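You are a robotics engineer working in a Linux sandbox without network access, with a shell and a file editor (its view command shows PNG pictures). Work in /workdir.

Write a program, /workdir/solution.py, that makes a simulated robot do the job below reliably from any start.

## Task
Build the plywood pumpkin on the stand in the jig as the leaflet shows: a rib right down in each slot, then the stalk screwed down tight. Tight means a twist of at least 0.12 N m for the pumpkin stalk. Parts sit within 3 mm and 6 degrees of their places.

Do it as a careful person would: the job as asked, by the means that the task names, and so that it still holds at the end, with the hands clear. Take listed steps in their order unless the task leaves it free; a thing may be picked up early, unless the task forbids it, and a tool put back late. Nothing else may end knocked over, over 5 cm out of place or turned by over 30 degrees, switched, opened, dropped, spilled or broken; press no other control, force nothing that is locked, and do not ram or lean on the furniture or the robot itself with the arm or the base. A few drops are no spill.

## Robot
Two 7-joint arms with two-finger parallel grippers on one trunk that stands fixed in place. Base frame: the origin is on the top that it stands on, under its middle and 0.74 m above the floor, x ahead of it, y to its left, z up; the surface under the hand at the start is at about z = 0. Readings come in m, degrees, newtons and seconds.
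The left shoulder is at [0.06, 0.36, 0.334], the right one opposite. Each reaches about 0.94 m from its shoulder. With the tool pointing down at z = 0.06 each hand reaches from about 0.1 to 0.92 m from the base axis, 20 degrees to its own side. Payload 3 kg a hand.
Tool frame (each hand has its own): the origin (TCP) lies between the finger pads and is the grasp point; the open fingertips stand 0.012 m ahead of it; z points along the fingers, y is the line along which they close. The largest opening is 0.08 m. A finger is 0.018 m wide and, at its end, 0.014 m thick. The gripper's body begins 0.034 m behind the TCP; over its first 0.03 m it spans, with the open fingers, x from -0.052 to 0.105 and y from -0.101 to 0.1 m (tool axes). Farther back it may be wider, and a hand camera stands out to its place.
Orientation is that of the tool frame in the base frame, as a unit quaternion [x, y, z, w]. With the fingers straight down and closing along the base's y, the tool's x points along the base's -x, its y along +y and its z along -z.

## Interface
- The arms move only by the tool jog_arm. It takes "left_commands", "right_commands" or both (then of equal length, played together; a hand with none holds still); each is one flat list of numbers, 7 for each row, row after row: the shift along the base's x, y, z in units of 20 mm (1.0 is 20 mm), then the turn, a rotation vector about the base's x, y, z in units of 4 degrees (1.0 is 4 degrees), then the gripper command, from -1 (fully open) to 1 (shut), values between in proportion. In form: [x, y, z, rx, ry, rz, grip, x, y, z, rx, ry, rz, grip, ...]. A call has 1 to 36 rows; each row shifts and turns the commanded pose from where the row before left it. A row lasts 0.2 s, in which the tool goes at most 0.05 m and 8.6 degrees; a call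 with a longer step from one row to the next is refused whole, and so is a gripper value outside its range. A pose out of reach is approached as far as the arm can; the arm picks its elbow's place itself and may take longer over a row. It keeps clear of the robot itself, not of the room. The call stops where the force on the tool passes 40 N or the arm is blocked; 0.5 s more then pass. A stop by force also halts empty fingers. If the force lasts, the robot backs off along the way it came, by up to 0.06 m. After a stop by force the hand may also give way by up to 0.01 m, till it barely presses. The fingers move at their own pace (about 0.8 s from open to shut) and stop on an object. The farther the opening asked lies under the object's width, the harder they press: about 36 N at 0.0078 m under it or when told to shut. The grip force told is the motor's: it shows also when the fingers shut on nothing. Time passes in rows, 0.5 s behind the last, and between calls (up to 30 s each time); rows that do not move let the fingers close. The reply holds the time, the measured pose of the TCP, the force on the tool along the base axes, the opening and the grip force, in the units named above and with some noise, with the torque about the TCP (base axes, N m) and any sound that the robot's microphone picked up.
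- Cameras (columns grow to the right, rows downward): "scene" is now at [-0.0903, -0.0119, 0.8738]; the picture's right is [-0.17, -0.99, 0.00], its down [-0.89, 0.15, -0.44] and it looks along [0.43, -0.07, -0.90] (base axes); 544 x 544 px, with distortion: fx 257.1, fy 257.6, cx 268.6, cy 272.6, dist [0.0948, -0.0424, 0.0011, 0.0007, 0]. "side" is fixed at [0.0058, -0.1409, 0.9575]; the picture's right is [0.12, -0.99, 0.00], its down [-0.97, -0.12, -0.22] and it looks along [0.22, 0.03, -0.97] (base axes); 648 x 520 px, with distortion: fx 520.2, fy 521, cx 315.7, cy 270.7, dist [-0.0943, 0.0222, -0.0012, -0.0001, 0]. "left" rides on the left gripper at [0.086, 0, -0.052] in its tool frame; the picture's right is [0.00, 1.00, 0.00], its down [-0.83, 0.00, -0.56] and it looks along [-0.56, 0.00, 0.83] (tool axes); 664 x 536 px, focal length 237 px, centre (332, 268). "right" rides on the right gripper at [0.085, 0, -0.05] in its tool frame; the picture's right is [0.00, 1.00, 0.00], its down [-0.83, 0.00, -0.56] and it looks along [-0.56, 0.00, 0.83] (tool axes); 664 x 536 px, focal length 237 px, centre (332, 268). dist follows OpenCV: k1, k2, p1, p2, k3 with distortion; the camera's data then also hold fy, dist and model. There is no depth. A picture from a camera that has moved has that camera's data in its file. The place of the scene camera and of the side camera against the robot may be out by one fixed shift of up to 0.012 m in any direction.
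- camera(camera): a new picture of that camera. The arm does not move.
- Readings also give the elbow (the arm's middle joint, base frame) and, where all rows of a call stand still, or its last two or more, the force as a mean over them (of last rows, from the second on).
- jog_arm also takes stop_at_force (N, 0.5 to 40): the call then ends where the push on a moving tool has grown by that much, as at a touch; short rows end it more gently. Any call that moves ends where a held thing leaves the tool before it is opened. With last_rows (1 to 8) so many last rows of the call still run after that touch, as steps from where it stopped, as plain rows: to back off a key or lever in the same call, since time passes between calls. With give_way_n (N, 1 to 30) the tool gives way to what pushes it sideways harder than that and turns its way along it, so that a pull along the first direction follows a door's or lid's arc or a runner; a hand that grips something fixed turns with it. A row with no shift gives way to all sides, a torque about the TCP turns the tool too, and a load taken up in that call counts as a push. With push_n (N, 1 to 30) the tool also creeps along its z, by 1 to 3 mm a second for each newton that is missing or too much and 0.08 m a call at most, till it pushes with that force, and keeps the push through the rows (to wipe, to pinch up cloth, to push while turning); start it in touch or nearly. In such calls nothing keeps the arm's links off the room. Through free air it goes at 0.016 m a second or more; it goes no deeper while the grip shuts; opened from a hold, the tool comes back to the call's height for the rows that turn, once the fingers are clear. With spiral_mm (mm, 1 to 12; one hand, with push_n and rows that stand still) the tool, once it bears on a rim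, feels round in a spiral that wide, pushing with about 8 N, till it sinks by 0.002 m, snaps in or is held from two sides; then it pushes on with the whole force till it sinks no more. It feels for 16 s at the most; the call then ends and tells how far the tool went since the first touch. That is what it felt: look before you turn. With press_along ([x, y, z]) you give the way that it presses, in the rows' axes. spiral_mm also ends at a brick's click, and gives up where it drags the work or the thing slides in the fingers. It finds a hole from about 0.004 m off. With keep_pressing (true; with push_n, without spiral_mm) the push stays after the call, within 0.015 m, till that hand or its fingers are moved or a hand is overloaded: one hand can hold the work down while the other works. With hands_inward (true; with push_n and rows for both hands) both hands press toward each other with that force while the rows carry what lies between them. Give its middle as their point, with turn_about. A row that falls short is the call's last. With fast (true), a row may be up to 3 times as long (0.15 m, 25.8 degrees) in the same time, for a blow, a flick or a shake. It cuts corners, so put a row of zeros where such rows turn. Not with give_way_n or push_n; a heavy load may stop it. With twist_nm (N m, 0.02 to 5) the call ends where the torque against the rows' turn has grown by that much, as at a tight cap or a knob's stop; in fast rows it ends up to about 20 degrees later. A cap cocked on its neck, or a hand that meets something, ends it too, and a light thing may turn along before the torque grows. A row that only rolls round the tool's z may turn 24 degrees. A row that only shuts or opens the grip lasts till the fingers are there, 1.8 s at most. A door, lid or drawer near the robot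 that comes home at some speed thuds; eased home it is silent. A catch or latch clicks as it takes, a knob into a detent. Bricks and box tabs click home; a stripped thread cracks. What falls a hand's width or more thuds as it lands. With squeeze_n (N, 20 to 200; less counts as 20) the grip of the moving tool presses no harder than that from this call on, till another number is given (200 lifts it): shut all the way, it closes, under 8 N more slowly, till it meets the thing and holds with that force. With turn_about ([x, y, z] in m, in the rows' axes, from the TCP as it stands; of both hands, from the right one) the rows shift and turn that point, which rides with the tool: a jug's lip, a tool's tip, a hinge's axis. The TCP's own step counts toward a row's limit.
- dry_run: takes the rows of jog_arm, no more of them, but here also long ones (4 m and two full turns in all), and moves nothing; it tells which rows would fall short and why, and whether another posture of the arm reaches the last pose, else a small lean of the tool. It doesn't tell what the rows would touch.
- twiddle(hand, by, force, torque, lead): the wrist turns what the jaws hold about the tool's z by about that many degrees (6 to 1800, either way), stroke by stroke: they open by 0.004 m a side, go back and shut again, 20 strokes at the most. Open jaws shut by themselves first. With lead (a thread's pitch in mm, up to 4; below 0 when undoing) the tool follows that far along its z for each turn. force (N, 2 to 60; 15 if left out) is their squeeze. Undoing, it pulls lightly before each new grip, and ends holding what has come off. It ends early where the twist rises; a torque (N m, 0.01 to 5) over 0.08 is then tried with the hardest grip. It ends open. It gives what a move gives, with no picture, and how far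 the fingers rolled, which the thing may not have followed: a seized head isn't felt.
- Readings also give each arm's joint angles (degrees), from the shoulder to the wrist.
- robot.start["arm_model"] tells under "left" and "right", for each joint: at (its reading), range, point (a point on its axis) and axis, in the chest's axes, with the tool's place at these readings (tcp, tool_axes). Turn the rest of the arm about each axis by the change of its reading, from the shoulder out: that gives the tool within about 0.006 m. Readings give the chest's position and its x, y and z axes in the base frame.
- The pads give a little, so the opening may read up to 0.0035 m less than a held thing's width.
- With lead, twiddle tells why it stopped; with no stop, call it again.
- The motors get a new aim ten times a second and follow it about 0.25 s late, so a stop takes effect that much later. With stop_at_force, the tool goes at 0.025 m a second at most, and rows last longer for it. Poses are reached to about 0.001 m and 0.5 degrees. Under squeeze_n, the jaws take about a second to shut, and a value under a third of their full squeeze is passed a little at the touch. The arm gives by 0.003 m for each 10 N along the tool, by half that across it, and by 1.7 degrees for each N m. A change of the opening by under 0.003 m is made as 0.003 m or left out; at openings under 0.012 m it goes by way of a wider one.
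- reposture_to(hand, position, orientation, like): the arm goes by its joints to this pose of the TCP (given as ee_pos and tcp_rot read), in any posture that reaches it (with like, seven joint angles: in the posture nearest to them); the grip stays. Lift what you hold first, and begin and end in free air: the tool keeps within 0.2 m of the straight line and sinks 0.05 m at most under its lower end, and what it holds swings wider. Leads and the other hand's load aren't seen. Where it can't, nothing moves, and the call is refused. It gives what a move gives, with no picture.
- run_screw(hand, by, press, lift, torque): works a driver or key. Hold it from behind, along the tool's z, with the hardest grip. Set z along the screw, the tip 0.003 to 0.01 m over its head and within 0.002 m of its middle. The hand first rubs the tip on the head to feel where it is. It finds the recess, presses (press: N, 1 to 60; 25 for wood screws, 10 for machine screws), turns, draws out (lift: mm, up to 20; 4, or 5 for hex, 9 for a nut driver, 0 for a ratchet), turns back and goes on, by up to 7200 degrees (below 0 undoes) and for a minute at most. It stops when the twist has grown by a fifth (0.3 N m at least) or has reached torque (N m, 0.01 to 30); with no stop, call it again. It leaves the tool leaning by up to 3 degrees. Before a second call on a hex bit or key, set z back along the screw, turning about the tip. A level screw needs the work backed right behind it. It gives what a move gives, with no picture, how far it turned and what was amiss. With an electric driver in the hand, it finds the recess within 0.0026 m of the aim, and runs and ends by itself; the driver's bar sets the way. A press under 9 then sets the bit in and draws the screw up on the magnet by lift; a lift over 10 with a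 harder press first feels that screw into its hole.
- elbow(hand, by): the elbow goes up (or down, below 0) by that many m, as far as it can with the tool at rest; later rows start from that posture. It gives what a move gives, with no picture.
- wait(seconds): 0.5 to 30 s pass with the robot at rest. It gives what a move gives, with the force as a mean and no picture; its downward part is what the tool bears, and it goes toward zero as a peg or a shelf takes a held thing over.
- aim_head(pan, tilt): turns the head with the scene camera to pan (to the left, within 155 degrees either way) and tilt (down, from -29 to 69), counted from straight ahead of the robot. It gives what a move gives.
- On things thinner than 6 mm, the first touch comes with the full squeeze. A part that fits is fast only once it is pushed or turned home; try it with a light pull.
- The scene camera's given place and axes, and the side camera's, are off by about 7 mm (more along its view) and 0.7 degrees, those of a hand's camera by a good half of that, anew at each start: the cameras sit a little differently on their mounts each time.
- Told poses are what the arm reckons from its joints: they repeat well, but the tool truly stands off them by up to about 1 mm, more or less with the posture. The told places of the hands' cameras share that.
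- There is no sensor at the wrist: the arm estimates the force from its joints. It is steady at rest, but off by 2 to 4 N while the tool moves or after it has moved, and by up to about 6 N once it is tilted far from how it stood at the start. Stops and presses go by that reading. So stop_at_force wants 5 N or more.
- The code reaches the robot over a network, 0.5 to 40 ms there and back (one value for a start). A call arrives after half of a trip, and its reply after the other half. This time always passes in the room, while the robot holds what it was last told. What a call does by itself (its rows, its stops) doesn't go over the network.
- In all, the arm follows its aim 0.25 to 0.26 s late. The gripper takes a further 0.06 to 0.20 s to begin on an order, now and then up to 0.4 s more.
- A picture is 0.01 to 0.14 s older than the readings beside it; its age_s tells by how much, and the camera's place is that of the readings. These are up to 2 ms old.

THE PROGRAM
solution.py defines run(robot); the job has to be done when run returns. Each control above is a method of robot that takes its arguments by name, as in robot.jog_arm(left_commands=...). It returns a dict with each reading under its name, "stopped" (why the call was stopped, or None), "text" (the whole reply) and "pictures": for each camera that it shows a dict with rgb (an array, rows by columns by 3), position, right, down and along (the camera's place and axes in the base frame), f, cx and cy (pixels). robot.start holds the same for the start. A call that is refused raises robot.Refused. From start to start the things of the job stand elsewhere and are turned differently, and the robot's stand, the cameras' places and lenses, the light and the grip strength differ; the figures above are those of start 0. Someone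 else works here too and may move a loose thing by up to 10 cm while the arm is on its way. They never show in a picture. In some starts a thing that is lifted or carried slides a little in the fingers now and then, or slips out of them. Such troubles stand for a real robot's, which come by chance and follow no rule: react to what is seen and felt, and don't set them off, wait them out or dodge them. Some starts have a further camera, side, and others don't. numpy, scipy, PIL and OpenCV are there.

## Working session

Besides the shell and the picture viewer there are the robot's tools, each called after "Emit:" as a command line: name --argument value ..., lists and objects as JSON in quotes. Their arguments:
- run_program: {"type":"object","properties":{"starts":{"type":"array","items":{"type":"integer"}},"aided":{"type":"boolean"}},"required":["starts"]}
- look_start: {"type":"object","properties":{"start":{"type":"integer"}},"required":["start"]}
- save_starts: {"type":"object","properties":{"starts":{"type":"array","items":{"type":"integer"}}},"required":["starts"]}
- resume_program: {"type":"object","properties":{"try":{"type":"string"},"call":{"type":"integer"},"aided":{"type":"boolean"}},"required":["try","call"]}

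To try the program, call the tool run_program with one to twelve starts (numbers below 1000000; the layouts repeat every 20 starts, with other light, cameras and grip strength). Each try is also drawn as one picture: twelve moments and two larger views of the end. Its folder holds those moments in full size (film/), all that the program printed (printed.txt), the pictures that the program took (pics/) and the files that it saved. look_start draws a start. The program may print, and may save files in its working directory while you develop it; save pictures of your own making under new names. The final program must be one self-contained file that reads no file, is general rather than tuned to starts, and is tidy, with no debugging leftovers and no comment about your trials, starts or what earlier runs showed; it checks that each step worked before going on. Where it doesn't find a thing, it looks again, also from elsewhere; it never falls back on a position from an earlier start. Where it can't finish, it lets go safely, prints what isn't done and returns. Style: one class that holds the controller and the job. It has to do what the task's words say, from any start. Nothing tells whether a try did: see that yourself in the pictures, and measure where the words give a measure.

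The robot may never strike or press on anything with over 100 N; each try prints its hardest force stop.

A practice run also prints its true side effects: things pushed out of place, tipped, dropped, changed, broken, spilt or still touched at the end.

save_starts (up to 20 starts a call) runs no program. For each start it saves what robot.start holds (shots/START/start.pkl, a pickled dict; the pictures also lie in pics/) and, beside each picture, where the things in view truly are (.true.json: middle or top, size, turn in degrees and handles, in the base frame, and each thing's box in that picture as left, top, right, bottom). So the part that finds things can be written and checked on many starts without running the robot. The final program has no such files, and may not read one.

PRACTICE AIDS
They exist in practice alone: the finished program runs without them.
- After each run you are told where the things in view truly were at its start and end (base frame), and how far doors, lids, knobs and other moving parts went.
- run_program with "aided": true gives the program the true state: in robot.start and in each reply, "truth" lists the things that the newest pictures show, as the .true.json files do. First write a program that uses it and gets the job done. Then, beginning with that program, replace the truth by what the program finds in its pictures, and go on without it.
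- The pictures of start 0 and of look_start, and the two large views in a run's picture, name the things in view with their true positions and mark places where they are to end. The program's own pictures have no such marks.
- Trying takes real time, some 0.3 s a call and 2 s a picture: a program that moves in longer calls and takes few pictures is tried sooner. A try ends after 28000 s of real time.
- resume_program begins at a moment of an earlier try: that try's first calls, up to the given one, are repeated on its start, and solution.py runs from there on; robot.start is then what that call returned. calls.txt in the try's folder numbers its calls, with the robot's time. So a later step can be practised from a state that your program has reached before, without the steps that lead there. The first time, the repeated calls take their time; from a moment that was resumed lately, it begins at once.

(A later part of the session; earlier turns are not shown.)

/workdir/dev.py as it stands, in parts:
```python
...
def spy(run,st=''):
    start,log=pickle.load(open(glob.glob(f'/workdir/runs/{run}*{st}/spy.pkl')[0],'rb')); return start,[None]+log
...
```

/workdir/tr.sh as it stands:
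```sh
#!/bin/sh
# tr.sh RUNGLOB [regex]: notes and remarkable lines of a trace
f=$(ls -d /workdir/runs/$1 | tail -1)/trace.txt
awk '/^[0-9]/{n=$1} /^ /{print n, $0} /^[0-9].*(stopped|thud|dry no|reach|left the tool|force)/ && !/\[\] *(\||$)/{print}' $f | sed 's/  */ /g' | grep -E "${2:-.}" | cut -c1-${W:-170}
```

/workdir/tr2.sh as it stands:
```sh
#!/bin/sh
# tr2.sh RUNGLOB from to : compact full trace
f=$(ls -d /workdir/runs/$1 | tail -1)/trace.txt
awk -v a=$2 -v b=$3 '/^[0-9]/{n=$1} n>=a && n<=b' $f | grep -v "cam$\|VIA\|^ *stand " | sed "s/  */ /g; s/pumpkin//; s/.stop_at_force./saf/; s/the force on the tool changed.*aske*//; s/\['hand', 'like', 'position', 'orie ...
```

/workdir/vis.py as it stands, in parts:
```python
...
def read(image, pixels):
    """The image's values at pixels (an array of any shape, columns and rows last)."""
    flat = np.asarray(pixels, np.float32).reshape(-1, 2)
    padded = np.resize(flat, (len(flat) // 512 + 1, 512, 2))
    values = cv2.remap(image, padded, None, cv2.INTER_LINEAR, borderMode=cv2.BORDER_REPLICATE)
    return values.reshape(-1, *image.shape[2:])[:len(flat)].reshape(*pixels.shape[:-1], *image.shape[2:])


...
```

```bash
cd /workdir && W=190 ./tr.sh 031_start10 | grep -v "stand \| racked\|dry no\|own view\|survey\|carry\| via \|refused\|foot\|turned" | tail -130
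```

```text
170 leaflet [ 0.1 0.3 -0. ] [-0.1 -0. 0.1] 0.92
170 spot [ 0.291 -0.013 0.018] ('[372.1 26. 3.8] [ 90. 0. -105.1]', 0.82)
185 FOUND [371.8 26. 4.2] [ 90. -0. -105.1] [ 0.288 -0.011 0.004] 0.77 1.26
185 loose plans 27 [18.3 19.3 32.2 33. ]
190 plan right 18.3 hold [72. 9. 57.5] [ 90. -78. 0.] 0.036 lean 0 [34.2, 12.5, 17.1, 153.6, -14.4, 15.0, 67.8]
191 pre ('[0.1 0. 0. ] [ 0. -0.4 0. ]', 0.84)
194 jogr t224.8 [297. -27.8 12.2] w0.0359 F[-0.9, -0.7, -0.1] ['stop_at_force'] ['row 4 : the force on the tool changed by as much as was aske'] 
198 edge held ('[ 1.8 0.2 -1.3] [-0.2 -1.3 -0.4]', 0.83)
206 edge held ('[-0.1 -0.6 -0.1] [-0. 0.1 0.4]', 0.86)
206 meet right [481.6 11.1 141.1] [ 47.5 16.9 -162.6] 24.5 taker [ 49. 0. 114.] [180. -24. -0.]
219 held [([[0.0, 0.0, -0.0], [-0.0, -0.2, -0.0]], 0.92, 0.8), ([[-0.1, 0.2, -0.8], [-0.4, -0.1, -0.9]], 0.92, 0.8)]
226 held [([[-0.0, -0.1, -0.0], [-0.0, -0.0, -0.0]], 0.91, 0.8), ([[0.0, -0.0, -0.8], [-0.3, 0.0, -0.9]], 0.91, 0.8)]
228 held [([[0.0, 0.1, -0.0], [0.0, 0.0, -0.0]], 0.92, 0.8), ([[0.4, 0.2, -0.9], [-0.1, 0.1, -1.1]], 0.92, 0.8)]
230 jogl t274.6 [ 322. -111.9 126.9] w0.0081 F[-1.5, 1.9, 1.5] ['stop_at_force'] ['row 6 : the force on the tool changed by as much as was aske'] | rib [-19 0 44] z[0.022, 0.137] y150.0 t0
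230 gap 12.4 [[0.3, 0.2], [0.4, 0.1]]
232 jogl t277.0 [ 322.2 -111.7 126.4] w0.0081 F[-1.0, 0.6, -0.2] ['stop_at_force'] ['row 5 : the force on the tool changed by as much as was aske'] | rib [-19 0 43] z[0.021, 0.137] y150.0 t0
232 gap 11.9 [[0.2, -0.1], [0.3, -0.1]]
234 jogl t279.6 [ 322.6 -112.1 127.3] w0.0081 F[-2.7, 1.2, 1.4] ['stop_at_force'] ['row 6 : the force on the tool changed by as much as was aske'] | rib [-19 0 43] z[0.022, 0.138] y150.0 t0
234 gap 12.8 [[-0.6, -0.0], [-0.3, -0.2]]
236 jogl t282.1 [ 322.7 -112.1 127.3] w0.0081 F[-3.2, 0.9, 1.3] ['stop_at_force'] ['row 5 : the force on the tool changed by as much as was aske'] | rib [-19 0 44] z[0.022, 0.138] y150.0 t0
236 gap 12.8 [[-0.4, -0.0], [-0.3, -0.0]]
238 held [([[-0.1, 0.0, -0.0], [-0.0, 0.0, -0.0]], 0.92, 0.8), ([[-0.1, 0.1, -0.7], [-0.4, 0.0, -0.8]], 0.92, 0.8)]
240 jogl t287.9 [ 322.2 -112.1 127. ] w0.0081 F[-2.2, 1.5, 1.0] ['stop_at_force'] ['row 6 : the force on the tool changed by as much as was aske'] | rib [-19 0 43] z[0.022, 0.138] y150.0 t0
240 gap 12.4 [[0.7, -0.6], [0.2, -0.0]]
242 jogl t290.6 [ 322.1 -112. 126.5] w0.0081 F[-1.1, 1.4, 1.3] ['stop_at_force'] ['row 6 : the force on the tool changed by as much as was aske'] | rib [-19 0 43] z[0.022, 0.137] y150.0 t0
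242 gap 11.9 [[0.1, 0.4], [0.3, -0.0]]
244 jogl t292.8 [ 321.6 -113. 128.5] w0.0081 F[-3.1, 1.3, 1.5] ['stop_at_force'] ['row 4 : the force on the tool changed by as much as was aske'] | rib [-20 0 43] z[0.023, 0.139] y150.0 t0
244 gap 13.9 [[0.1, 1.6], [0.2, 1.3]]
246 jogl t295.4 [ 322.2 -111.1 126.2] w0.0081 F[-2.8, 0.8, 1.4] ['stop_at_force'] ['row 6 : the force on the tool changed by as much as was aske'] | rib [-19 0 43] z[0.021, 0.137] y150.0 t0
246 gap 11.6 [[0.4, -0.6], [0.7, -0.6]]
248 jogl t298.1 [ 322.9 -112.1 126.9] w0.0081 F[-2.2, 1.8, 2.1] ['stop_at_force'] ['row 6 : the force on the tool changed by as much as was aske'] | rib [-19 0 43] z[0.022, 0.138] y150.0 t1
248 gap 12.4 [[-1.6, -0.2], [-0.5, -0.4]]
250 held [([[-0.0, 0.0, -0.0], [-0.0, 0.0, -0.0]], 0.92, 0.8), ([[-0.1, 0.2, -0.7], [-0.4, 0.0, -0.8]], 0.92, 0.8)]
252 jogl t305.7 [ 321.2 -110.9 114.5] w0.0081 F[-2.2, -0.7, 1.1] ['stop_at_force'] ['row 15 : the force on the tool changed by as much as was ask'] | rib [-19 0 44] z[0.009, 0.125] y150.0 t0
252 gap -0.2 [[1.1, -0.9], [1.4, -0.5]]
255 check 150 [ 0.3 -0.1 -0.1] 0.95 102
261 plan left 19.9 hold [ 59. 0. 101.] [180. 0. 180.] 0.024 lean 0 [60.7, 56.5, 1.8, 57.1, -1.4, 66.3, -27.7]
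269 held [([[-0.0, -0.0, 0.0], [-0.0, -0.0, 0.0]], 0.92, 0.92), ([[-0.3, -0.0, 0.1], [-0.1, -0.0, 0.2]], 0.94, 0.92)]
270 held [([[-0.0, 0.0, 0.0], [-0.0, -0.0, 0.0]], 0.93, 0.92), ([[-0.3, -0.0, 0.1], [-0.1, -0.0, 0.1]], 0.94, 0.92)]
273 held [([[0.0, 0.1, 0.0], [0.0, 0.1, 0.0]], 0.88, 0.89), ([[0.1, 0.1, 0.0], [-0.0, 0.1, 0.0]], 0.89, 0.89)]
275 jogl t333.3 [ 416.1 -166.1 101.1] w0.0081 F[-0.8, 0.5, -0.2] ['stop_at_force'] ['row 14 : the force on the tool changed by as much as was ask'] | rib [10 0 34] z[0.009, 0.125] y-30.0 t0
275 gap -0.2 [[0.4, -0.2], [0.2, -0.4]]
278 check 330 [ 0.1 -0.1 0.4] 0.83 60
284 plan left 14.1 hold [ 59. 0. 101.] [180. 0. 180.] 0.024 lean 0 [53.5, 50.3, 18.9, 70.8, -16.6, 61.4, -16.1]
292 held [([[0.0, 0.0, 0.0], [0.0, 0.0, 0.0]], 0.94, 0.92), ([[-0.3, 0.0, 0.1], [0.0, 0.0, 0.2]], 0.94, 0.92)]
293 held [([[-0.0, 0.0, 0.0], [-0.0, 0.0, 0.0]], 0.93, 0.92), ([[-0.4, 0.0, 0.1], [0.0, -0.0, 0.2]], 0.93, 0.92)]
296 held [([[0.0, 0.0, 0.0], [-0.0, 0.0, -0.0]], 0.9, 0.89), ([[0.3, 0.0, -0.0], [0.1, 0.0, -0.1]], 0.91, 0.89)]
298 jogl t357.4 [ 364.7 -195.4 101.1] w0.0081 F[-0.4, -0.4, -1.4] ['stop_at_force'] ['row 14 : the force on the tool changed by as much as was ask'] | rib [ 9 0 34] z[0.009, 0.125] y-90.0 t0
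298 gap 0.2 [[0.3, -0.4], [0.3, -0.1]]
301 check 270 [ 0.1 -0.2 0.2] 0.92 60
307 plan left 19.9 hold [ 59. 0. 101.] [180. 0. 180.] 0.024 lean 0 [56.2, 45.3, 19.7, 79.7, -16.4, 57.6, -10.8]
315 held [([[-0.0, -0.0, -0.0], [-0.0, 0.0, -0.0]], 0.89, 0.62), ([[-0.7, -0.0, 0.5], [-0.4, -0.0, 0.6]], 0.93, 0.92)]
316 held [([[-0.0, -0.0, -0.0], [-0.0, -0.0, -0.0]], 0.89, 0.62), ([[-0.6, -0.0, 0.5], [-0.4, -0.0, 0.6]], 0.93, 0.92)]
316 DROP 7 11
319 LOST [ 0.313 -0.182 0.115]
341 check 210 [ 0.1 0.3 -0. ] 0.28 314
341 leaflet [-0.1 -0.9 0.2] [-0. -0. 0.] 0.94
341 spot [ 0.2 -0.237 0.016] ('[ 169.7 -151.4 17.3] [ 96.7 -1.9 -22.5]', 0.82)
356 FOUND [ 169.4 -151.5 17.6] [ 96.7 -1.4 -22.1] [ 0.197 -0.239 0.011] 0.78 1.27
356 loose plans 62 [18.2 18.6 19. 19. ]
361 plan left 18.2 hold [74. 10.6 71.1] [ -0. 78. -90.] 0.036 lean 5 [45.0, 37.8, 30.3, 113.6, -30.6, 31.5, -17.2]
362 pre ('[ 0.2 0.8 -1.2] [ 0.4 -0.1 0.1]', 0.79)
368 edge held ('[ 0. -0.5 2. ] [-0.3 0.9 -0.6]', 0.77)
371 jogl t426.9 [ 211.7 -244.9 150.8] w0.0 F[-0.6, -0.5, -0.8] [] ['row 3 : the held thing left the tool; the commanded pose is '] 
371 LOST [ 0.198 -0.239 0.142]
393 check 210 [-0.3 0.1 -0.3] 0.24 444
393 leaflet [ 0.2 0.8 -0.1] [ 0. -0. -0.1] 0.95
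393 spot [ 0.2 -0.247 0.014] ('[ 138.8 -176.9 4.1] [90. 0. -1.1]', 0.77)
408 FOUND [ 138.9 -177. 4. ] [90. 0. -1.1] [ 0.195 -0.249 0.004] 0.76 1.25
408 loose plans 67 [18. 19.9 22.6 22.6]
413 plan left 22.6 hold [44.5 10.6 10.1] [ -0. -78. 90.] 0.036 lean 12 [32.5, 34.4, 37.8, 129.5, -54.1, 18.1, -156.6]
414 pre ('[ 0.2 0.4 -0.2] [-0. -0.2 0. ]', 0.8)
417 jogl t466.9 [ 183.7 -188.4 14. ] w0.0359 F[-0.4, -0.4, 0.5] ['stop_at_force'] ['row 4 : the force on the tool changed by as much as was aske'] 
421 edge held ('[ 0.8 -2.1 -0.6] [-0.3 -0.7 1.7]', 0.89)
430 edge held ('[0. 3.2 0.3] [ 9. 0.2 -0.7]', 0.88)
430 meet left [342.1 95.9 126.6] [60. -0.5 0.9] 18.3 taker [ 54. 0. 108.] [180. 0. 180.]
444 held [([[-0.0, 0.3, -0.0], [-0.0, 0.1, -0.0]], 0.92, 0.92), ([[-0.4, 0.3, -0.1], [0.0, 0.1, -0.0]], 0.9, 0.92)]
451 held [([[-0.0, -0.2, -0.0], [0.0, -0.2, -0.0]], 0.91, 0.92), ([[-0.5, -0.3, -0.1], [0.1, -0.2, 0.1]], 0.93, 0.92)]
453 held [([[0.0, 0.1, -0.0], [0.0, -0.0, -0.0]], 0.9, 0.89), ([[-0.2, 0.1, -0.1], [0.1, -0.0, -0.0]], 0.91, 0.89)]
455 jogr t530.6 [ 317. -162.9 120.1] w0.0081 F[-1.7, -0.1, 3.6] ['stop_at_force'] ['row 5 : the force on the tool changed by as much as was aske'] | rib [ 5 1 41] z[0.021, 0.136] y-150.0 t0
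455 gap 11.4 [[-0.4, -0.7], [-0.2, -0.5]]
456 jogr t533.8 [ 317.5 -163.1 108.9] w0.0081 F[-0.5, 0.4, -0.5] ['stop_at_force'] ['row 13 : the force on the tool changed by as much as was ask'] | rib [ 5 0 42] z[0.009, 0.125] y-150.0 t0
456 firm 13 0.2
459 check 210 [-0.1 0. 1.2] 0.8 60
475 check 30 [ 0.1 -0. 0.1] 0.89 328
475 check 90 [ 0.1 -0.3 0. ] 0.92 337
475 check 150 [ 0.2 -0.2 0.3] 0.94 312
475 check 210 [ 0.5 0.3 -0.1] 0.94 349
475 check 270 [ 0.2 -0.1 0. ] 0.9 289
475 check 330 [ 0.7 -0.3 -0.2] 0.9 324
487 stalk at [ 240.3 -207.1 -0.3] [ -0. 0. -19.7] 0.89
492 plan left 0.2 hold [ 0. 0. 28.] [180. 0. 165.] 0.044 lean 0 [40.2, 35.3, 32.2, 115.7, -30.4, 37.4, -99.8]
493 stalk near ('[ 240.6 -207.2 0.1] [ -0. -0.1 -22.4]', 0.89)
499 held stalk [-0.6 0.2 27.9] [-179.9 -0.1 -173.9] 0.79
500 DROPSTALK 3 7
501 jogl t581.7 [ 344. -147.3 213.8] w0.0315 F[-0.9, -2.2, -1.8] [] ['heard: thud'] 
503 LOST stalk [ 0.344 -0.147 0.214]
535 stalk at [ 565.1 -185.4 78.8] [-146. 51.2 39.3] 0.48
550 check 30 [ 0.4 0.1 -0.1] 0.92 292
550 check 90 [ 0.3 -0.3 0.1] 0.95 334
550 check 150 [ 0.6 -0.5 0.1] 0.91 311
550 check 210 [ 0.3 0.2 -0.2] 0.95 329
550 check 270 [ 0.3 -0.2 -0.1] 0.91 300
550 check 330 [ 0.8 -0.4 -0. ] 0.94 335
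555 plan left 38.6 hold [ 5. -0. 34.4] [180. 85. -0.] 0.036 lean 36 [54.5, 37.9, -1.4, 102.5, -62.4, 30.6, -75.3]
556 stalk near None
567 repl t656.3 [649.1 54.2 479.7] w0.0364 F[0.5, 0.9, -4.0] ['hand', 'like', 'position', 'orientation'] ['stopped : the force on the tool passed its limit at 40 N (th'] 
592 stalk at [ 287.3 -195.4 13.8] [-31.8 15.8 119.9] 0.84
670 plan left 13.4 hold [ 0. 0. 30.] [-180. -12. -120.] 0.044 lean 31 [43.5, 31.5, 32.2, 122.4, -79.7, 41.4, -159.4]
671 stalk near ('[ 286.6 -195.4 14.6] [-32.4 14.3 117.4]', 0.74)
677 held stalk [-6.2 0.3 29.4] [-169.2 5.4 -117.4] 0.74
683 put down [ 160. -150. 0.] [ 0. 0. -62.1] lean 12 1.0
684 jogl t772.5 [ 160.4 -149.9 31.1] w0.0234 F[-1.7, -0.1, 0.2] ['stop_at_force'] ['row 7 : the force on the tool changed by as much as was aske'] | stalk [-3 0 10] z[0.0, 0.043] y65.0 t1
702 stalk at [ 161.2 -149.9 -0.3] [ 0. -0. -6.7] 0.91
707 plan left 0.9 hold [ 0. 0. 28.] [180. 0. 60.] 0.044 lean 0 [30.6, 30.8, 45.0, 130.5, -40.8, 33.7, 39.2]
708 stalk near ('[ 161.3 -149.7 -0. ] [-0. 0.1 6.6]', 0.8)
714 held stalk [ 0.7 0.1 27.6] [-179.7 -0.1 51.1] 0.77
721 held stalk [ 1. 0.1 27.5] [-179.7 0.3 51.9] 0.8
723 held stalk [ 1. 0.1 27.5] [-179.6 0.3 52.7] 0.71
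725 held stalk [ 1. 0.1 27.5] [-179.5 -0.2 57.6] 0.68
726 jogl t815.5 [ 365.8 -134.7 152. ] w0.0229 F[1.6, 0.7, -0.4] ['stop_at_force'] ['row 7 : the force on the tool changed by as much as was aske'] | stalk [0 0 7] z[0.124, 0.166] y80.0 t0
726 ON [ -0.1 0.2 124.2]
729 held stalk [ 1.1 0.1 27.5] [-179.6 0.5 46.3] 0.76
730 twil t879.5 [ 365. -134.8 149.3] w0.0359 F[-1.5, -0.5, -1.4] ['hand', 'by', 'force', 'torque', 'lead'] ['fingers rolled: 1010.0', 'strokes: 7'] 
730 twiddle None [ -0.9 -1.5 121.4] [-0.02, -0.24, -0.09]
731 twil t939.1 [ 364.9 -134.5 145.9] w0.0359 F[-4.4, -0.1, -3.4] ['hand', 'by', 'force', 'torque', 'lead'] ['fingers rolled: 900.0', 'strokes: 6'] 
731 twiddle None [ -0.9 -1.7 118. ] [-0.19, -0.53, -0.11]
732 twil t962.7 [ 365.7 -134.8 145.6] w0.0359 F[-0.1, -0.2, -2.9] ['hand', 'by', 'force', 'torque', 'lead'] ['fingers rolled: 111.0', 'strokes: 3', 'stopped: the twist at the wrist rose to t
732 twiddle the twist at the wrist rose to the torque asked for [ 1.4 -0.8 117.7] [-0.1, -0.01, -0.08]
735 end stalk ('[ -0.2 -0.9 118.1] [ 0.2 0.1 16.7]', 0.7803682481637183)
```

View /workdir/runs/031_start10/film.png

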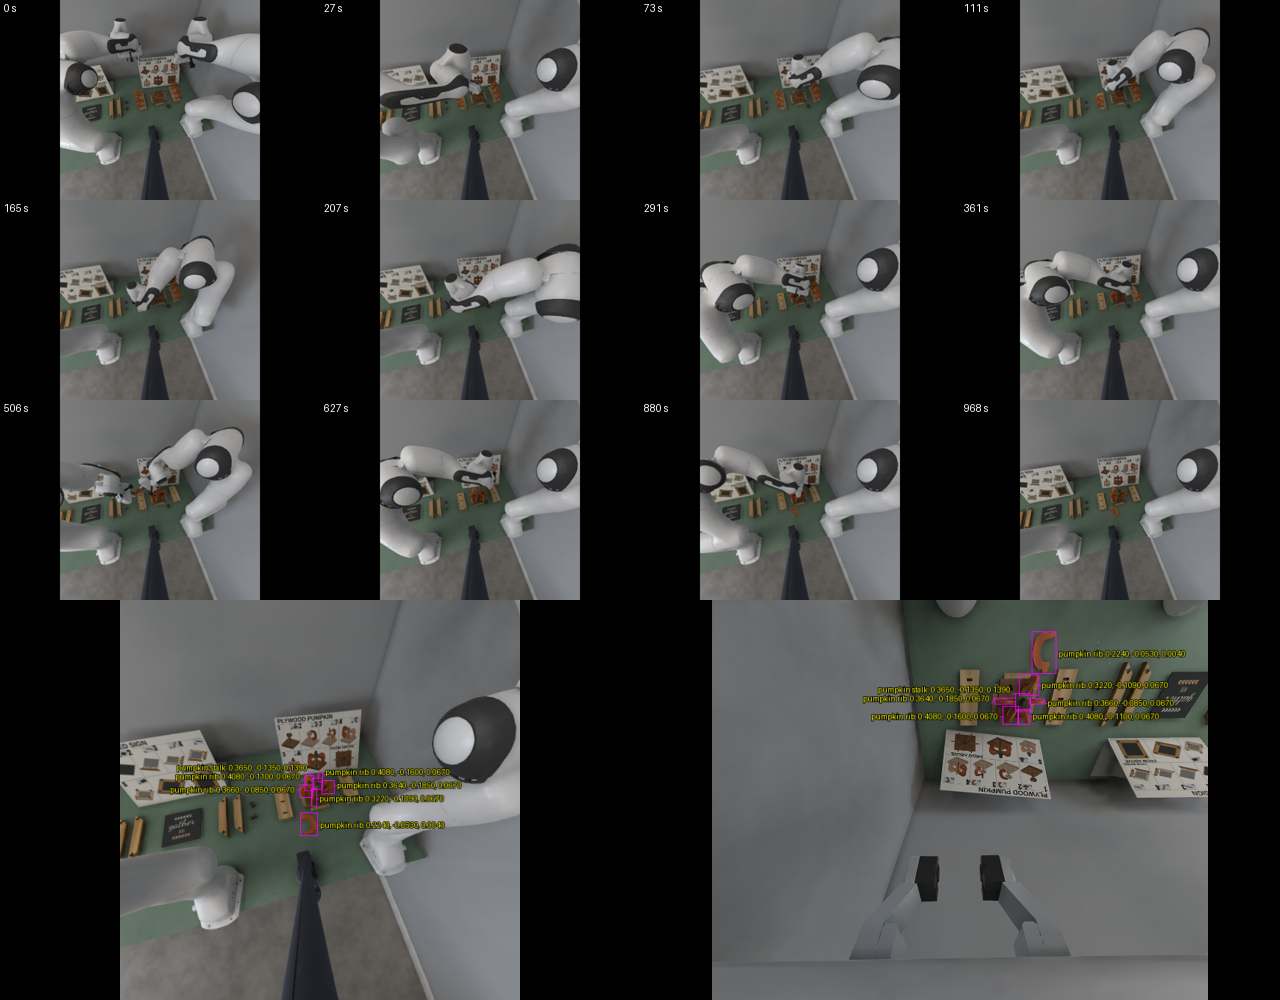

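```bash
cd /workdir && ./tr2.sh 031_start10 503 684 | grep -v "dry no" | cut -c1-150 | head -90; cat dev.py | head -60
```

```text
503 jogl [ 343.9 -147.3 213.8] w F[-0.8, -2.2, -1.9] 
 LOST stalk [ 0.344 -0.147 0.214]
504 jogl [ 343.9 -147.3 213.7] w445 F[-0.8, -2.3, -1.8] 
505 jogl [ 343.4 -147. 268.9] w445 F[-1.5, -1.5, -3.0] 
508 repl [ 364.4 -225.2 279.5] w445 F[-1.7, 0.1, -1.2]  
513 repl [400.8 -90.7 280. ] w445 F[0.3, -1.0, -2.2]  
518 repl [ 266.2 -126.3 280.2] w445 F[0.4, -0.6, -2.2]  
523 repl [ 530.1 -220.9 208.9] w445 F[-3.5, -0.4, -0.3]  
528 repl [ 540.8 -142.2 209.6] w445 F[-1.9, -0.4, -0.3]  
533 repl [ 516.2 -172.8 209.6] w445 F[0.8, -0.2, -2.3]  
 stalk at [ 565.1 -185.4 78.8] [-146. 51.2 39.3] 0.48
538 repl [ 380. -193.6 220.2] w445 F[0.3, -1.6, 0.2]  
543 repl [407.5 -94.1 220.6] w445 F[-1.0, 0.6, -2.5]  
548 repl [ 307. -120.9 220.2] w445 F[0.2, -0.7, -2.8]  
 check 30 [ 0.4 0.1 -0.1] 0.92 292
 check 90 [ 0.3 -0.3 0.1] 0.95 334
 check 150 [ 0.6 -0.5 0.1] 0.91 311
 check 210 [ 0.3 0.2 -0.2] 0.95 329
 check 270 [ 0.3 -0.2 -0.1] 0.91 300
 check 330 [ 0.8 -0.4 -0. ] 0.94 335
553 repl [ 500.5 -184. 200.4] w445 F[0.8, -2.9, -4.4]  
555 jogl [ 500.4 -183.8 109.2] w364 F[0.7, -1.5, -1.0] 
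 plan left 38.6 hold [ 5. -0. 34.4] [180. 85. -0.] 0.036 lean 36 [54.5, 37.9, -1.4, 102.5, -62.4, 30.6, -75.3]
 stalk near None
559 jogl [ 500.2 -183.8 200.6] w364 F[1.1, -0.1, -4.0] 
 via [ 52. 28. 3. 105. -55. 36. -85.] [ 66. 50. -25. 53. 19. 80. 106.]
560 repl [387.1 360. 763.9] w364 F[-0.7, -0.8, -1.5]  
561 repl [ 524.9 -255.4 280.5] w364 F[1.1, -0.3, -1.4]  
 via [ 65. 50. -23. 53. 17. 80. 107.] [ 41. 40. 0. 68. -0. 72. -94.]
566 repl [386.7 360.5 763.8] w364 F[1.1, 0.6, -1.0]  
567 repl [649.1 54.2 479.7] w364 F[0.5, 0.9, -4.0]  ['stopped : the force on the tool passed its limit at 40 N (th'] 
570 repl [ 488.2 -165.2 280.3] w364 F[0.0, 1.5, -1.0]  
575 repl [ 298.7 -251.5 197.4] w364 F[0.5, -0.8, -0.8]  
577 jogl [ 298.7 -251.9 185.4] w364 F[-0.5, -1.8, 1.6] 
581 jogl [ 298.8 -251.8 197.1] w364 F[-0.8, -1.8, -0.8] 
582 repl [ 342.1 -177.1 197. ] w364 F[-1.2, -1.9, -0.9]  
584 jogl [ 342.2 -177.1 185.8] w364 F[-2.0, 0.3, -0.5] 
588 jogl [ 341.9 -176.7 197.2] w364 F[-1.4, 0.4, -2.2] 
589 repl [ 250.7 -189.1 196.9] w364 F[-0.1, 0.9, -2.0]  
591 jogl [ 249.5 -188.3 186.3] w364 F[0.3, 0.1, -1.4] 
 stalk at [ 287.3 -195.4 13.8] [-31.8 15.8 119.9] 0.84
596 jogl [ 249.9 -188.2 196.7] w445 F[-0.7, -0.6, -1.9] 
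597 repl [ 300. -201.2 208.3] w445 F[0.6, -1.1, -2.7]  
599 repl [ 300.1 -200.4 208.3] w445 F[0.7, -0.3, -3.7]  
601 repl [ 299.9 -201. 209.3] w445 F[2.3, -1.9, -3.4]  
606 repl [ 300. -200.4 225.6] w445 F[0.3, -1.4, -3.5]  
608 repl [ 299.7 -200.4 226.5] w445 F[0.9, -0.9, -5.3]  
610 repl [ 299.4 -200.4 226.2] w445 F[1.4, -1.3, -4.1]  
615 repl [ 300.3 -200.3 227.6] w445 F[0.6, -2.0, -3.2]  
617 repl [ 299.9 -200.3 227.6] w445 F[-1.3, -2.5, -2.6]  
619 repl [ 299.7 -201. 228.3] w445 F[0.3, 0.3, -4.2]  
624 repl [ 299.9 -200.5 227.9] w445 F[0.3, -1.0, -1.9]  
626 repl [ 300.5 -200.2 227.9] w445 F[1.1, -0.7, -3.5]  
628 repl [ 300.2 -200.5 228.2] w445 F[2.0, -2.1, -4.1]  
633 repl [ 300. -200.4 226.1] w445 F[0.8, -1.7, -3.1]  
635 repl [ 299.6 -201.1 226.2] w445 F[-0.1, -0.8, -3.7]  
637 repl [ 299.9 -201.1 225.9] w445 F[1.3, -0.2, -2.5]  
642 repl [ 300.1 -200.5 215.5] w445 F[2.3, 0.2, -2.8]  
644 repl [ 300.2 -200.3 216. ] w445 F[1.9, -1.6, -3.8]  
646 repl [ 299.7 -200.5 216.4] w445 F[1.0, -1.4, -3.2]  
651 repl [ 300.2 -200.1 221.7] w445 F[2.2, -0.3, -1.2]  
653 repl [ 299.9 -200.5 221.6] w445 F[0.6, -0.3, -3.2]  
655 repl [ 299.4 -200.8 221.4] w445 F[0.7, 0.2, -5.5]  
660 repl [ 300.2 -200.5 222.5] w445 F[1.0, -2.1, -4.4]  
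662 repl [ 300. -200.4 222.4] w445 F[0.7, -2.5, -5.3]  
664 repl [ 299.8 -200.6 222.4] w445 F[0.9, -0.6, -2.6]  
668 repl [ 243.2 -190.5 224.4] w445 F[0.3, -1.1, -2.8]  
670 jogl [ 242.6 -190.4 85.6] w445 F[2.8, -0.6, -3.1] 
 plan left 13.4 hold [ 0. 0. 30.] [-180. -12. -120.] 0.044 lean 31 [43.5, 31.5, 32.2, 122.4, -79.7, 41.4, -159.4]
 stalk near ('[ 286.6 -195.4 14.6] [-32.4 14.3 117.4]', 0.74)
672 jogl [ 243. -190.1 85.8] w445 F[2.9, -0.8, -3.3] 
673 jogl [ 267.4 -196.7 43.7] w445 F[0.0, -0.3, -2.7] [saf] 
674 jogl [ 269.1 -197.1 39.3] w445 F[0.4, -0.6, -2.9] [saf] 
675 jogl [ 269.2 -197. 39.2] w234 F[0.6, 0.0, -3.2] | stalk [-3 0 9] z[-0.006, 0.069] y125.0 t35
676 jogl [ 261.1 -194.8 71.6] w234 F[-1.2, -2.5, -4.3] [saf] | stalk [-2 0 9] z[0.027, 0.101] y125.0 t35
 held stalk [-6.2 0.3 29.4] [-169.2 5.4 -117.4] 0.74
680 jogl [ 261.1 -194.1 224.9] w234 F[1.8, -1.7, -3.0] | stalk [-3 0 10] z[0.18, 0.254] y125.0 t35
681 repl [ 160. -150.1 215.2] w234 F[-1.0, 0.8, -1.3]  | stalk [-2 0 9] z[0.184, 0.227] y64.0 t1
683 jogl [ 160.1 -150.7 45.4] w234 F[-0.7, -0.4, -1.3] | stalk [-2 0 9] z[0.014, 0.057] y64.0 t1
 put down [ 160. -150. 0.] [ 0. 0. -62.1] lean 12 1.0
684 jogl [ 160.4 -149.9 31.1] w234 F[-1.7, -0.1, 0.2] [saf] ['row 7 : '] | stalk [-3 0 10] z[0.0, 0.043] y65.0 t1
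import pickle,glob,sys,time
exec(''.join(open('/workdir/'+n+'.py').read() for n in ('vis','kin','hold','ctl')))
np.set_printoptions(suppress=True,linewidth=190,legacy='1.25')
def pp(T): return f"{np.round(T[:3,3]*1000,1)} {np.round(Rotation.from_matrix(T[:3,:3]).as_euler('xyz',degrees=True),1)}"
def pm(m): return f"{np.round(m[:3]*1000,1)} {np.round(m[3:]/DEG,1)}"
def note(*a): print('   ',*a)
def spy(run,st=''):
    start,log=pickle.load(open(glob.glob(f'/workdir/runs/{run}*{st}/spy.pkl')[0],'rb')); return start,[None]+log
def spic(log,i,cam=None):
    P=log[i][2]['pictures']; p=dict(P[cam] if cam else next(iter(P.values()))); p['rgb']=cv2.imdecode(p['rgb'],-1); return p
def last_state(log,i):
    while 'left_ee_pos' not in log[i][2] or log[i][0]=='dry_run': i-=1
    return log[i][2]
def cams(log,name=None): return [i for i in range(1,len(log)) if log[i][0]=='camera' and name in (None,log[i][1]['camera'])]
class Fake:
    Refused=ValueError
    def __init__(s,start,log): s.start,s.log,s.i=start,log,0
    def camera(s,camera): return {'pictures':{camera:spic(s.log,s.i)}}
def builder(run,st=''):
    start,log=spy(run,st); return PumpkinBuilder(Fake(start,log)),log
def view(b,i):
    b.robot.i=i; b.state=last_state(b.robot.log,i); b.arm=b.arms[b.robot.log[i][1]['camera']=='right']; return b.look()
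def grid(ims,name,cols=3,labels=None):
    h=max(i.shape[0] for i in ims); w=max(i.shape[1] for i in ims); rows=-(-len(ims)//cols)
    out=np.zeros((rows*h,cols*w,3),np.uint8)
    for k,i in enumerate(ims):
        i=np.ascontiguousarray(i)
        if labels is not None: cv2.putText(i,str(labels[k]),(4,16),0,0.55,(255,255,0),2)
        out[k//cols*h:k//cols*h+i.shape[0],k%cols*w:k%cols*w+i.shape[1]]=i
    cv2.imwrite('/workdir/v/'+name+'.png',out[...,::-1])
def draw(view,things,others=(),scale=3,box=None,reach=2,gain=1.5):
    im=(255*(view.rgb/255.*gain).clip(0,1)**0.8).astype(np.uint8)
    cam=camera_of(view); E=[]
    for t in things:
        e=find_edges(view,cam,t,[o for o in [*things,*others] if o is not t],reach)
        if e: E.append((e,project(view,cam,apply(t.pose,e.points))))
    if box is None:
        if not E: return im
        P=np.vstack([p for _,p in E]); box=np.r_[(P.min(0)-12).clip(0),P.max(0)+12].astype(int)
    x0,y0,x1,y1=box; im=im[y0:y1,x0:x1]
    if scale>20: scale=scale/max(im.shape[:2])
    im=cv2.resize(im,None,fx=scale,fy=scale,interpolation=cv2.INTER_CUBIC)
    for e,P in E:
        for p,f,m in zip(P,e.found,e.miss):
            q=((p-[x0,y0]+0.5)*scale-0.5)*16
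            cv2.circle(im,(int(q[0]),int(q[1])),18,(0,255,0) if f and abs(m)<0.5 else (255,255,0) if f and abs(m)<1 else (255,0,255),-1,cv2.LINE_AA,4)
    return im
def joints(L,lo=1,hi=None,by=20):
    last={}
    for i in range(lo,hi or len(L)):
        n,k,r=L[i]
        if n in('jog_arm','twiddle','reposture_to','elbow'):
            h=k.get('hand') or ('left' if 'left_commands' in k else 'right'); q=np.array(r[h+'_joint angles'])
            if h not in last or np.abs(q-last[h]).max()>by:
                R=Rotation.from_quat(r[h+'_tcp_rot']).as_matrix(); last[h]=q
                print(i,h[0],np.round(np.array(r[h+'_ee_pos'])*1000).astype(int),int(heading(-R[:,0])),'lean',int(np.arccos(min(1,-R[2,2]))/DEG),q.round().astype(int),np.round(r[h+'_elbow'],2),[l[:150] for l in r['text'].split('\n') if 'reach' in l])
def surveyed(run,st='',both=True):
    """replays the survey from the pictures taken before the first narrowing of the jaws"""
    b,L=builder(run,st)
    end=next((i for i in range(1,len(L)) if L[i][0]=='jog_arm' and min(L[i][2]['left_gripper_width'],L[i][2]['right_gripper_width'])<0.06),len(L))
```

```bash
cd /workdir && cat > t37.py <<'E'
exec(open('dev.py').read())
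start,L=spy('031','start10')
prev=None
for i in range(503,len(L)):
    n,k,r=L[i]
    T=[t for t in r.get('truth',[]) if 'rib' in t['name']]
    odd=[(np.round(np.array(t['centre'])*1000).astype(int).tolist(),t['tilt']) for t in T if abs(t['centre'][2]-0.067)>0.002]
    if odd!=prev and T:
        print(i,n,odd); prev=odd
print(L[567][2]['text'][:900])
print(L[567][1])
print(L[555][2]['truth'][0].keys())
for i in (520,534,549,556): print(i,[ (t['centre'],t['tilt']) for t in L[i][2].get('truth',[]) if 'stalk' in t['name']])
E
python t37.py; cat kin.py; cat hold.py
```

```text
503 jog_arm []
676 jog_arm [([322, -158, 78], 1)]
680 jog_arm [([224, -53, 4], 90)]
t: 656.3
left_ee_pos: [0.6491, 0.0542, 0.4797]
left_tcp_rot: [0.711, 0.703, 0.002, -0.009]
left_contact_force: [0.5, 0.9, -4.0]
left_torque: [-0.06, 0.09, -0.06]
left_gripper_width: 0.0364
left_grip_force: 0.1
left_joint angles: [27.8, 22.6, -0.3, 65.6, -0.4, 92.7, -63.1]
left_elbow: [0.2351, 0.2681, 0.594]
right_ee_pos: [0.3877, -0.3596, 0.7628]
right_tcp_rot: [-0.002, 1.0, 0.001, 0.0]
right_contact_force: [1.3, -1.0, -1.5]
right_torque: [0.05, 0.18, 0.16]
right_gripper_width: 0.0239
right_grip_force: 0.1
right_joint angles: [0.7, -15.1, -0.4, 65.3, 0.0, 129.8, 0.0]
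right_elbow: [0.057, -0.361, 0.6609]
chest position: [0.0004, -0.0, 0.334]
chest axes: [[1.0, -0.0003, -0.0004], [0.0003, 1.0, -0.0001], [0.0004, 0.0001, 1.0]]
head pan, tilt: [-15.6, 63.1]
stops so far: 1, the hardest at 40 N
stopped (left hand): the force on the tool passed its limit at 40 N (the readings are from after th
{'hand': 'left', 'like': [41.04531600623207, 39.75585881108094, 0.0, 67.81070683553355, -0.006109403397772439, 72.42946683646772, -93.95192267001187], 'position': [0.6216512013702413, -0.1288578384369924, 0.28], 'orientation': [0.9238795325112867, 0.3826834323650897, 0.0, 0.0]}
dict_keys(['name', 'centre', 'size', 'yaw', 'tilt', 'foot_top_z'])
520 [([0.275, -0.197, 0.032], 35)]
534 [([0.275, -0.197, 0.032], 35)]
549 [([0.275, -0.197, 0.032], 35)]
556 [([0.275, -0.197, 0.032], 35)]


# ---------------------------------------------------------------- the arms

SWIVELS = np.array([0, 20, 40, 65, -25, -55])
REST = np.array([0.0, -15, 0, 65, 0, 130, 0])


def make_arm(start, name):
    """What is known of an arm: its joints, how its camera sits, and what its fingers were last told."""
    model, chest = start['arm_model'][name], np.array(start['chest position'])
    points = np.array(model['point']) + chest
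    return Record(name=name, side=np.sign(points[0, 1]), at=np.array(model['at']), limits=np.array(model['range']).T,
                  points=points, axes=np.array(model['axis']), shoulder=points[0],
                  tool=pose_of(model['tcp'] + chest, np.array(model['tool_axes']).T),
                  elbow_room=abs(points[0, 1]) + 0.13, blocked=False, aim=None, opening=0.08, held=None, rim=None,
                  gape=WIDE, white=None, eye=None, mount=np.zeros(6), skew=np.zeros(3), sightings=[], matches=[])


def arm_frames(arm, postures):
    """For each posture (seven angles): a point on each joint's axis, the axes, and the tool's pose."""
    frames, points, axes = np.tile(np.eye(4), (len(postures), 1, 1)), [], []
    for point, axis, angles in zip(arm.points, arm.axes, (postures - arm.at).T):
        points.append(frames[:, :3, :3] @ point + frames[:, :3, 3])
        axes.append(frames[:, :3, :3] @ axis)
        step = np.tile(np.eye(4), (len(postures), 1, 1))
        step[:, :3, :3] = Rotation.from_rotvec(np.outer(angles * DEG, axis)).as_matrix()
        step[:, :3, 3] = point - step[:, :3, :3] @ point
        frames = frames @ step
    return np.stack(points, 1), np.stack(axes, 1), frames @ arm.tool


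def elbow_gap(arm, postures):
    """For each posture, how much farther the elbow might stand out to the side."""
    points, axes, _ = arm_frames(arm, postures.reshape(-1, 7))
    gaps = arm.elbow_room - arm.side * points[:, 3, 1] - 0.05 * np.abs(axes[:, 3, 1]) - 0.06
    return gaps.reshape(postures.shape[:-1])


def solve_arm(arm, goals, swivels=SWIVELS):
    """Postures for the goals, one for each angle of the third joint, and how strained each is (inf: out of reach)."""
    shape, free = (len(goals), len(swivels)), [0, 1, 3, 4, 5, 6]
    goals = np.repeat(goals, len(swivels), 0)
    wrists = goals[:, :3, 3] - 0.21 * goals[:, :3, 2] - arm.shoulder
    postures = np.tile([0, 25, 0, 110, 0, 50, 0.0], (len(goals), 1))
    postures[:, 2] = np.tile(swivels, shape[0])
    postures[:, 0] = -arm.side * np.arctan2(wrists[:, 1], wrists[:, 0]) / DEG + 0.8 * postures[:, 2]
    for attempt in range(24):
        points, axes, tools = arm_frames(arm, postures)
        turns = Rotation.from_matrix(goals[:, :3, :3] @ tools[:, :3, :3].transpose(0, 2, 1)).as_rotvec()
        if attempt == 0:
            postures[:, 6] += (turns * axes[:, 6]).sum(1) / DEG
            continue
        miss = np.c_[(goals - tools)[:, :3, 3], 0.3 * turns]
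        slopes = np.concatenate([np.cross(axes, tools[:, None, :3, 3] - points), 0.3 * axes], 2)[:, free]
        step = np.linalg.solve(slopes @ slopes.transpose(0, 2, 1) + 2e-4 * np.eye(6), slopes @ miss[..., None])[..., 0]
        postures[:, free] += step / np.maximum(1, np.abs(step).max(1, keepdims=True) / 0.4) / DEG
    middle = arm.limits.mean(0)
    postures = wrap(postures - middle) + middle
    spare = np.minimum(postures - arm.limits[0] - [0, 0, 0, 18, 0, 0, 0], arm.limits[1] - postures)
    forearm = points[:, 3, None] + np.linspace(0, 1, 6)[:, None] * (points[:, 4] - points[:, 3])[:, None]
    from_trunk = np.linalg.norm(forearm[..., :2], axis=2).min(1)
    from_wall = elbow_gap(arm, postures)
    strain = (((1 - spare / 20).clip(0) ** 2).sum(1) * 4 + np.abs(postures[:, 2] - 10) / 40
              + (np.abs(postures[:, 4]) - 60).clip(0) / 30 + (0.21 - from_trunk).clip(0) / 0.02
              + (0.02 - from_wall).clip(0) / 0.01)
    strain[(spare.min(1) < 2) | (np.linalg.norm(miss, axis=1) > 0.001) | (points[:, 3, 2] < 0.3)] = np.inf
    strain[from_wall < 0] = np.inf
    return postures.reshape(*shape, 7), strain.reshape(shape)


BALL = np.array([np.array(way) / np.linalg.norm(way) for way in product((-1, 0, 1), repeat=3) if any(way)])


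def link_points(arm, postures):
    """For each posture, points on the wrist and on the near half of the forearm."""
    points = arm_frames(arm, postures)[0]
    middles = [points[:, 6]] + [points[:, 4] + part * (points[:, 3] - points[:, 4]) for part in (0, 0.25, 0.5)]
    return np.concatenate([middle[:, None] + 0.065 * BALL for middle in middles], 1)


# ---------------------------------------------------------------- the hand, and the ways it can hold the parts

def hand_pose(position, yaw, lean=0.0):
    """Fingers down, looking toward the heading yaw; a positive lean lifts the camera's side."""
    return pose_of(position, turn(UP, yaw) @ np.diag([-1.0, 1.0, -1.0]) @ turn([0, 1, 0], lean))


def lean_of(pose):
    return np.arccos(np.clip(-pose[..., 2, 2], -1, 1)) / DEG


def raised(pose, height):
    return shifted(pose, height * UP)


def backed(pose, distance):
    return pose @ pose_of([0, 0, -distance])


def way(start, goal, step, step_degrees):
    """Poses in even steps from start to goal."""
    shift, angle = (goal - start)[:3, 3], Rotation.from_matrix(goal[:3, :3] @ start[:3, :3].T).as_rotvec()
    count = int(max(np.linalg.norm(shift) / step, np.linalg.norm(angle) / DEG / step_degrees)) + 1
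    return [pose_of(start[:3, 3] + part * shift, Rotation.from_rotvec(part * angle).as_matrix() @ start[:3, :3])
            for part in np.arange(1, count + 1) / count]


def block(xs, ys, zs, pitch=3.2):
    """Points (m) all along the edges of a block given in mm and in slanted rows on its faces, so no rib fits between."""
    axes = [np.linspace(low, high, int((high - low) / pitch) + 2) for low, high in (xs, ys, zs)]
    index = np.indices([len(axis) for axis in axes]).reshape(3, -1).T
    faces = ((index == 0) | (index == index.max(0))).sum(1)
    index = index[(faces > 1) | ((faces == 1) & (index @ [1, 3, 4] % 11 == 0))]
    return np.stack([axis[column] for axis, column in zip(axes, index.T)], 1) * MM


# The hand's body in two tiers, the block on its back, the camera, the camera's arm and the wrist.
HAND_BODY = np.vstack([block((-24, 24), (-105, 105), (-70, -32)), block((-29, 29), (-107, 107), (-140, -78), 4.5),
                       block((-56, -30), (-22, 22), (-82, -29)), block((66, 112), (-23, 23), (-80, -31)),
                       block((30, 60), (-12, 12), (-100, -52)), block((-50, 50), (-50, 50), (-270, -103), 7)])


@cache
def hand_points(opening):
    """Points on the hand and wrist, a few mm outside them but for the fingers' ends."""
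    inner = opening / MM / 2
    one = np.vstack([block((-9, 9), (inner - 3, inner + 17), (4, 12)),
                     block((-12, 12), (inner - 3, inner + 19), (-10, 2), 4),
                     block((-13, 13), (inner - 3, inner + 33), (-34, -16), 4)])
    return np.vstack([HAND_BODY, one, one * [1, -1, 1]])


OPENINGS = NARROW, MEDIUM, WIDE, WIDEST = 0.024, 0.036, 0.044, 0.062
# Along the rib's band: x and z in mm, the direction across the band in degrees, and its width in mm.
SPINE = [(21, 110.6, 90, 13), (44, 113, 90, 23), (58, 110.5, 58, 27), (68, 99, 32, 27), (73, 85, 13, 27),
         (74, 72, 0, 27), (72, 57.5, -12, 27), (66, 42.5, -30, 27), (44.5, 25, 90, 31), (44.5, 11, 0, 20)]


def face_hold(x, z, yaw, lean, cost):
    """The tool in the rib's axes, with a finger on each face."""
    return Record(pose=hand_pose([x * MM, 0, z * MM], yaw, lean), opening=NARROW, widths=(0.004, 0.012), cost=cost,
                  touch=0)


def edge_hold(x, z, across, width, skew, face, flip, lean):
    """The tool in the rib's axes, coming from one face, with the fingertips on the two edges of the band."""
    closing = flip * np.array([np.cos((across + skew) * DEG), 0, np.sin((across + skew) * DEG)])
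    inward = np.array([0, face, 0])
    rotation = np.stack([np.cross(closing, inward), closing, inward], 1) @ turn([0, 1, 0], lean)
    pad = np.array(list(product(range(-9, 10), [0], range(-5, 13)))) * MM @ rotation.T
    depth = pad @ inward
    touching = pad[depth > depth.max() - 7 * MM].mean(0)
    position = np.array([x, 0, z]) * MM - touching + inward * (touching @ inward + 3 * MM - depth.max())
    opening = next(opening for opening in OPENINGS if opening / MM > min(width + abs(skew) / 2 + 8, 43))
    return Record(pose=pose_of(position, rotation), opening=opening, widths=(0.009, 0.04),
                  cost=6 + abs(z - 72) / 15 + abs(lean) / 20 + abs(skew) / 3, touch=0.003)


def stalk_hold(yaw, lean, height, back, opening, cost=0):
    """The tool in the stalk's axes, with the fingers on its peg or, lower down, on the rim of its disc."""
    return Record(pose=backed(hand_pose(height * MM * UP, yaw, lean), back * MM), opening=opening, touch=0,
                  widths=(0.018, 0.03) if height > 3 else (0.042, 0.056),
                  cost=cost + (lean != 0) * 10 + abs(lean) / 8 + abs(height - 28) / 6 + back / 4)


# Holds from which a rib can go into its slot. The camera sees a rib best from the side of its tongue (yaw 0).
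TOP_HOLDS = [face_hold(x, z, yaw, lean, abs(lean) / 8 + yaw / 30 + (z - 101) / 6)
             for (x, z), yaw, lean in product([(59, 101), (54, 108), (49, 114)], (0, 180), (0, -7, 7, -14, 14, -24, 24))]
OTHER_HOLDS = ([face_hold(x, z, yaw, lean, 6) for (x, z, *_), yaw, lean in product(SPINE, (0, 180), range(0, 360, 15))]
               + [edge_hold(*place, *manner) for place, *manner
                  in product(SPINE, (0, 24, -24), (1, -1), (1, -1), (0, 12, -12, 22, -22, 34, -34, 45, -45))])
STALK_HOLDS = ([stalk_hold(yaw, 0, 28, 0, WIDE) for yaw in range(0, 360, 15)]
               + [stalk_hold(yaw, lean, height, 0, WIDE) for yaw, lean, height
                  in product(range(0, 360, 15), (12, -12, 22, -22, 32, -32), (30, 36))]
               + [stalk_hold(yaw + roll, sign * lean, *place, abs(roll) / 6) for yaw, roll, sign, lean, place
                  in product((0, 180), (0, 18, -18, 36, -36), (1, -1), range(45, 140, 8),
                             [(25, 0, MEDIUM), (25, 5, MEDIUM), (34, 5, MEDIUM), (1.4, 8, WIDEST)])])

# In the axes of a hand that holds a rib: where the other hand sees its face, and the room it may take after a slide.
VIEWPOINTS = [inverse(hand_pose(0, 0)) @ hand_pose(-0.03 * UP, yaw, -46) @ pose_of([0.065, 0, -0.172])
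              for yaw in (90, -90)]
SLID_RIM = block((-70, 70), (-4, 4), (0, 120), 5)
RIB_RIM = RIB[0].samples[::3, 0]
RIB_CORE = np.array([[x, 0, z] for x, z, *_ in SPINE[:-1]]) * MM
STALK_RIM = np.vstack([ring(25, 0, 18), ring(12, 42, 6)])
STALK_CORE = np.array([[0, 0, 1.4], [0, 0, 22], [0, 0, 34]]) * MM
# Shut fingers that bear with the lowest edge of their ends on the origin, and the room that a hand wants round a part.
PRESSES = [Record(pose=hand_pose(0, yaw, lean) @ pose_of([0.009 * np.sign(lean), 0, -0.012]), opening=0, cost=abs(lean) / 10)
           for yaw, lean in product(range(0, 360, 20), (0, 18, -18, 34, -34, 48, 62))]
HAND_ROOM = np.vstack([ring(radius, height, 24) for radius, height in product((30, 55, 80, 110), (8, 50, 90))])
RACK = [prism([box(13, 82, -33, 33)], 0, 20.5, [])]
JIG = [prism([box(-85, 85, -50, 50)], 0, 12, []), prism([box(-50, 50, -85, 85)], 0, 12, [])]


def takers(pose, opening):
    """The top holds that the other hand has room for while one hand is at this pose in the rib's axes."""
    giver = cKDTree(apply(pose, hand_points(opening)))
    for hold in TOP_HOLDS:
        if giver.query(apply(hold.pose, hand_points(hold.opening)), distance_upper_bound=0.007)[0].min() > 0.007:
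            yield hold


def meeting(left, right):
    """The turn of a rib that makes two tools, given in its axes, come down on it from the left and from the right."""
    up, leftward = (v / np.linalg.norm(v) for v in (-(left + right)[:3, 2], (right - left)[:3, 2]))
    return np.stack([np.cross(leftward, up), leftward, up])


def flat_in_fingers(held):
    """A rib's pose in the tool's axes, once shutting fingers have squared it up; small leans are left as they are."""
    normal = held[:3, 1] * np.sign(held[1, 1])
    if abs(held[1, 1]) > np.cos(1.5 * DEG) and abs(inverse(held)[1, 3]) < 1 * MM:
        return held
    squared = pose_of(rotation=Rotation.align_vectors([[0, 1, 0]], [normal])[0].as_matrix()) @ held
    return shifted(squared, [0, -squared[1, 3], 0])
```

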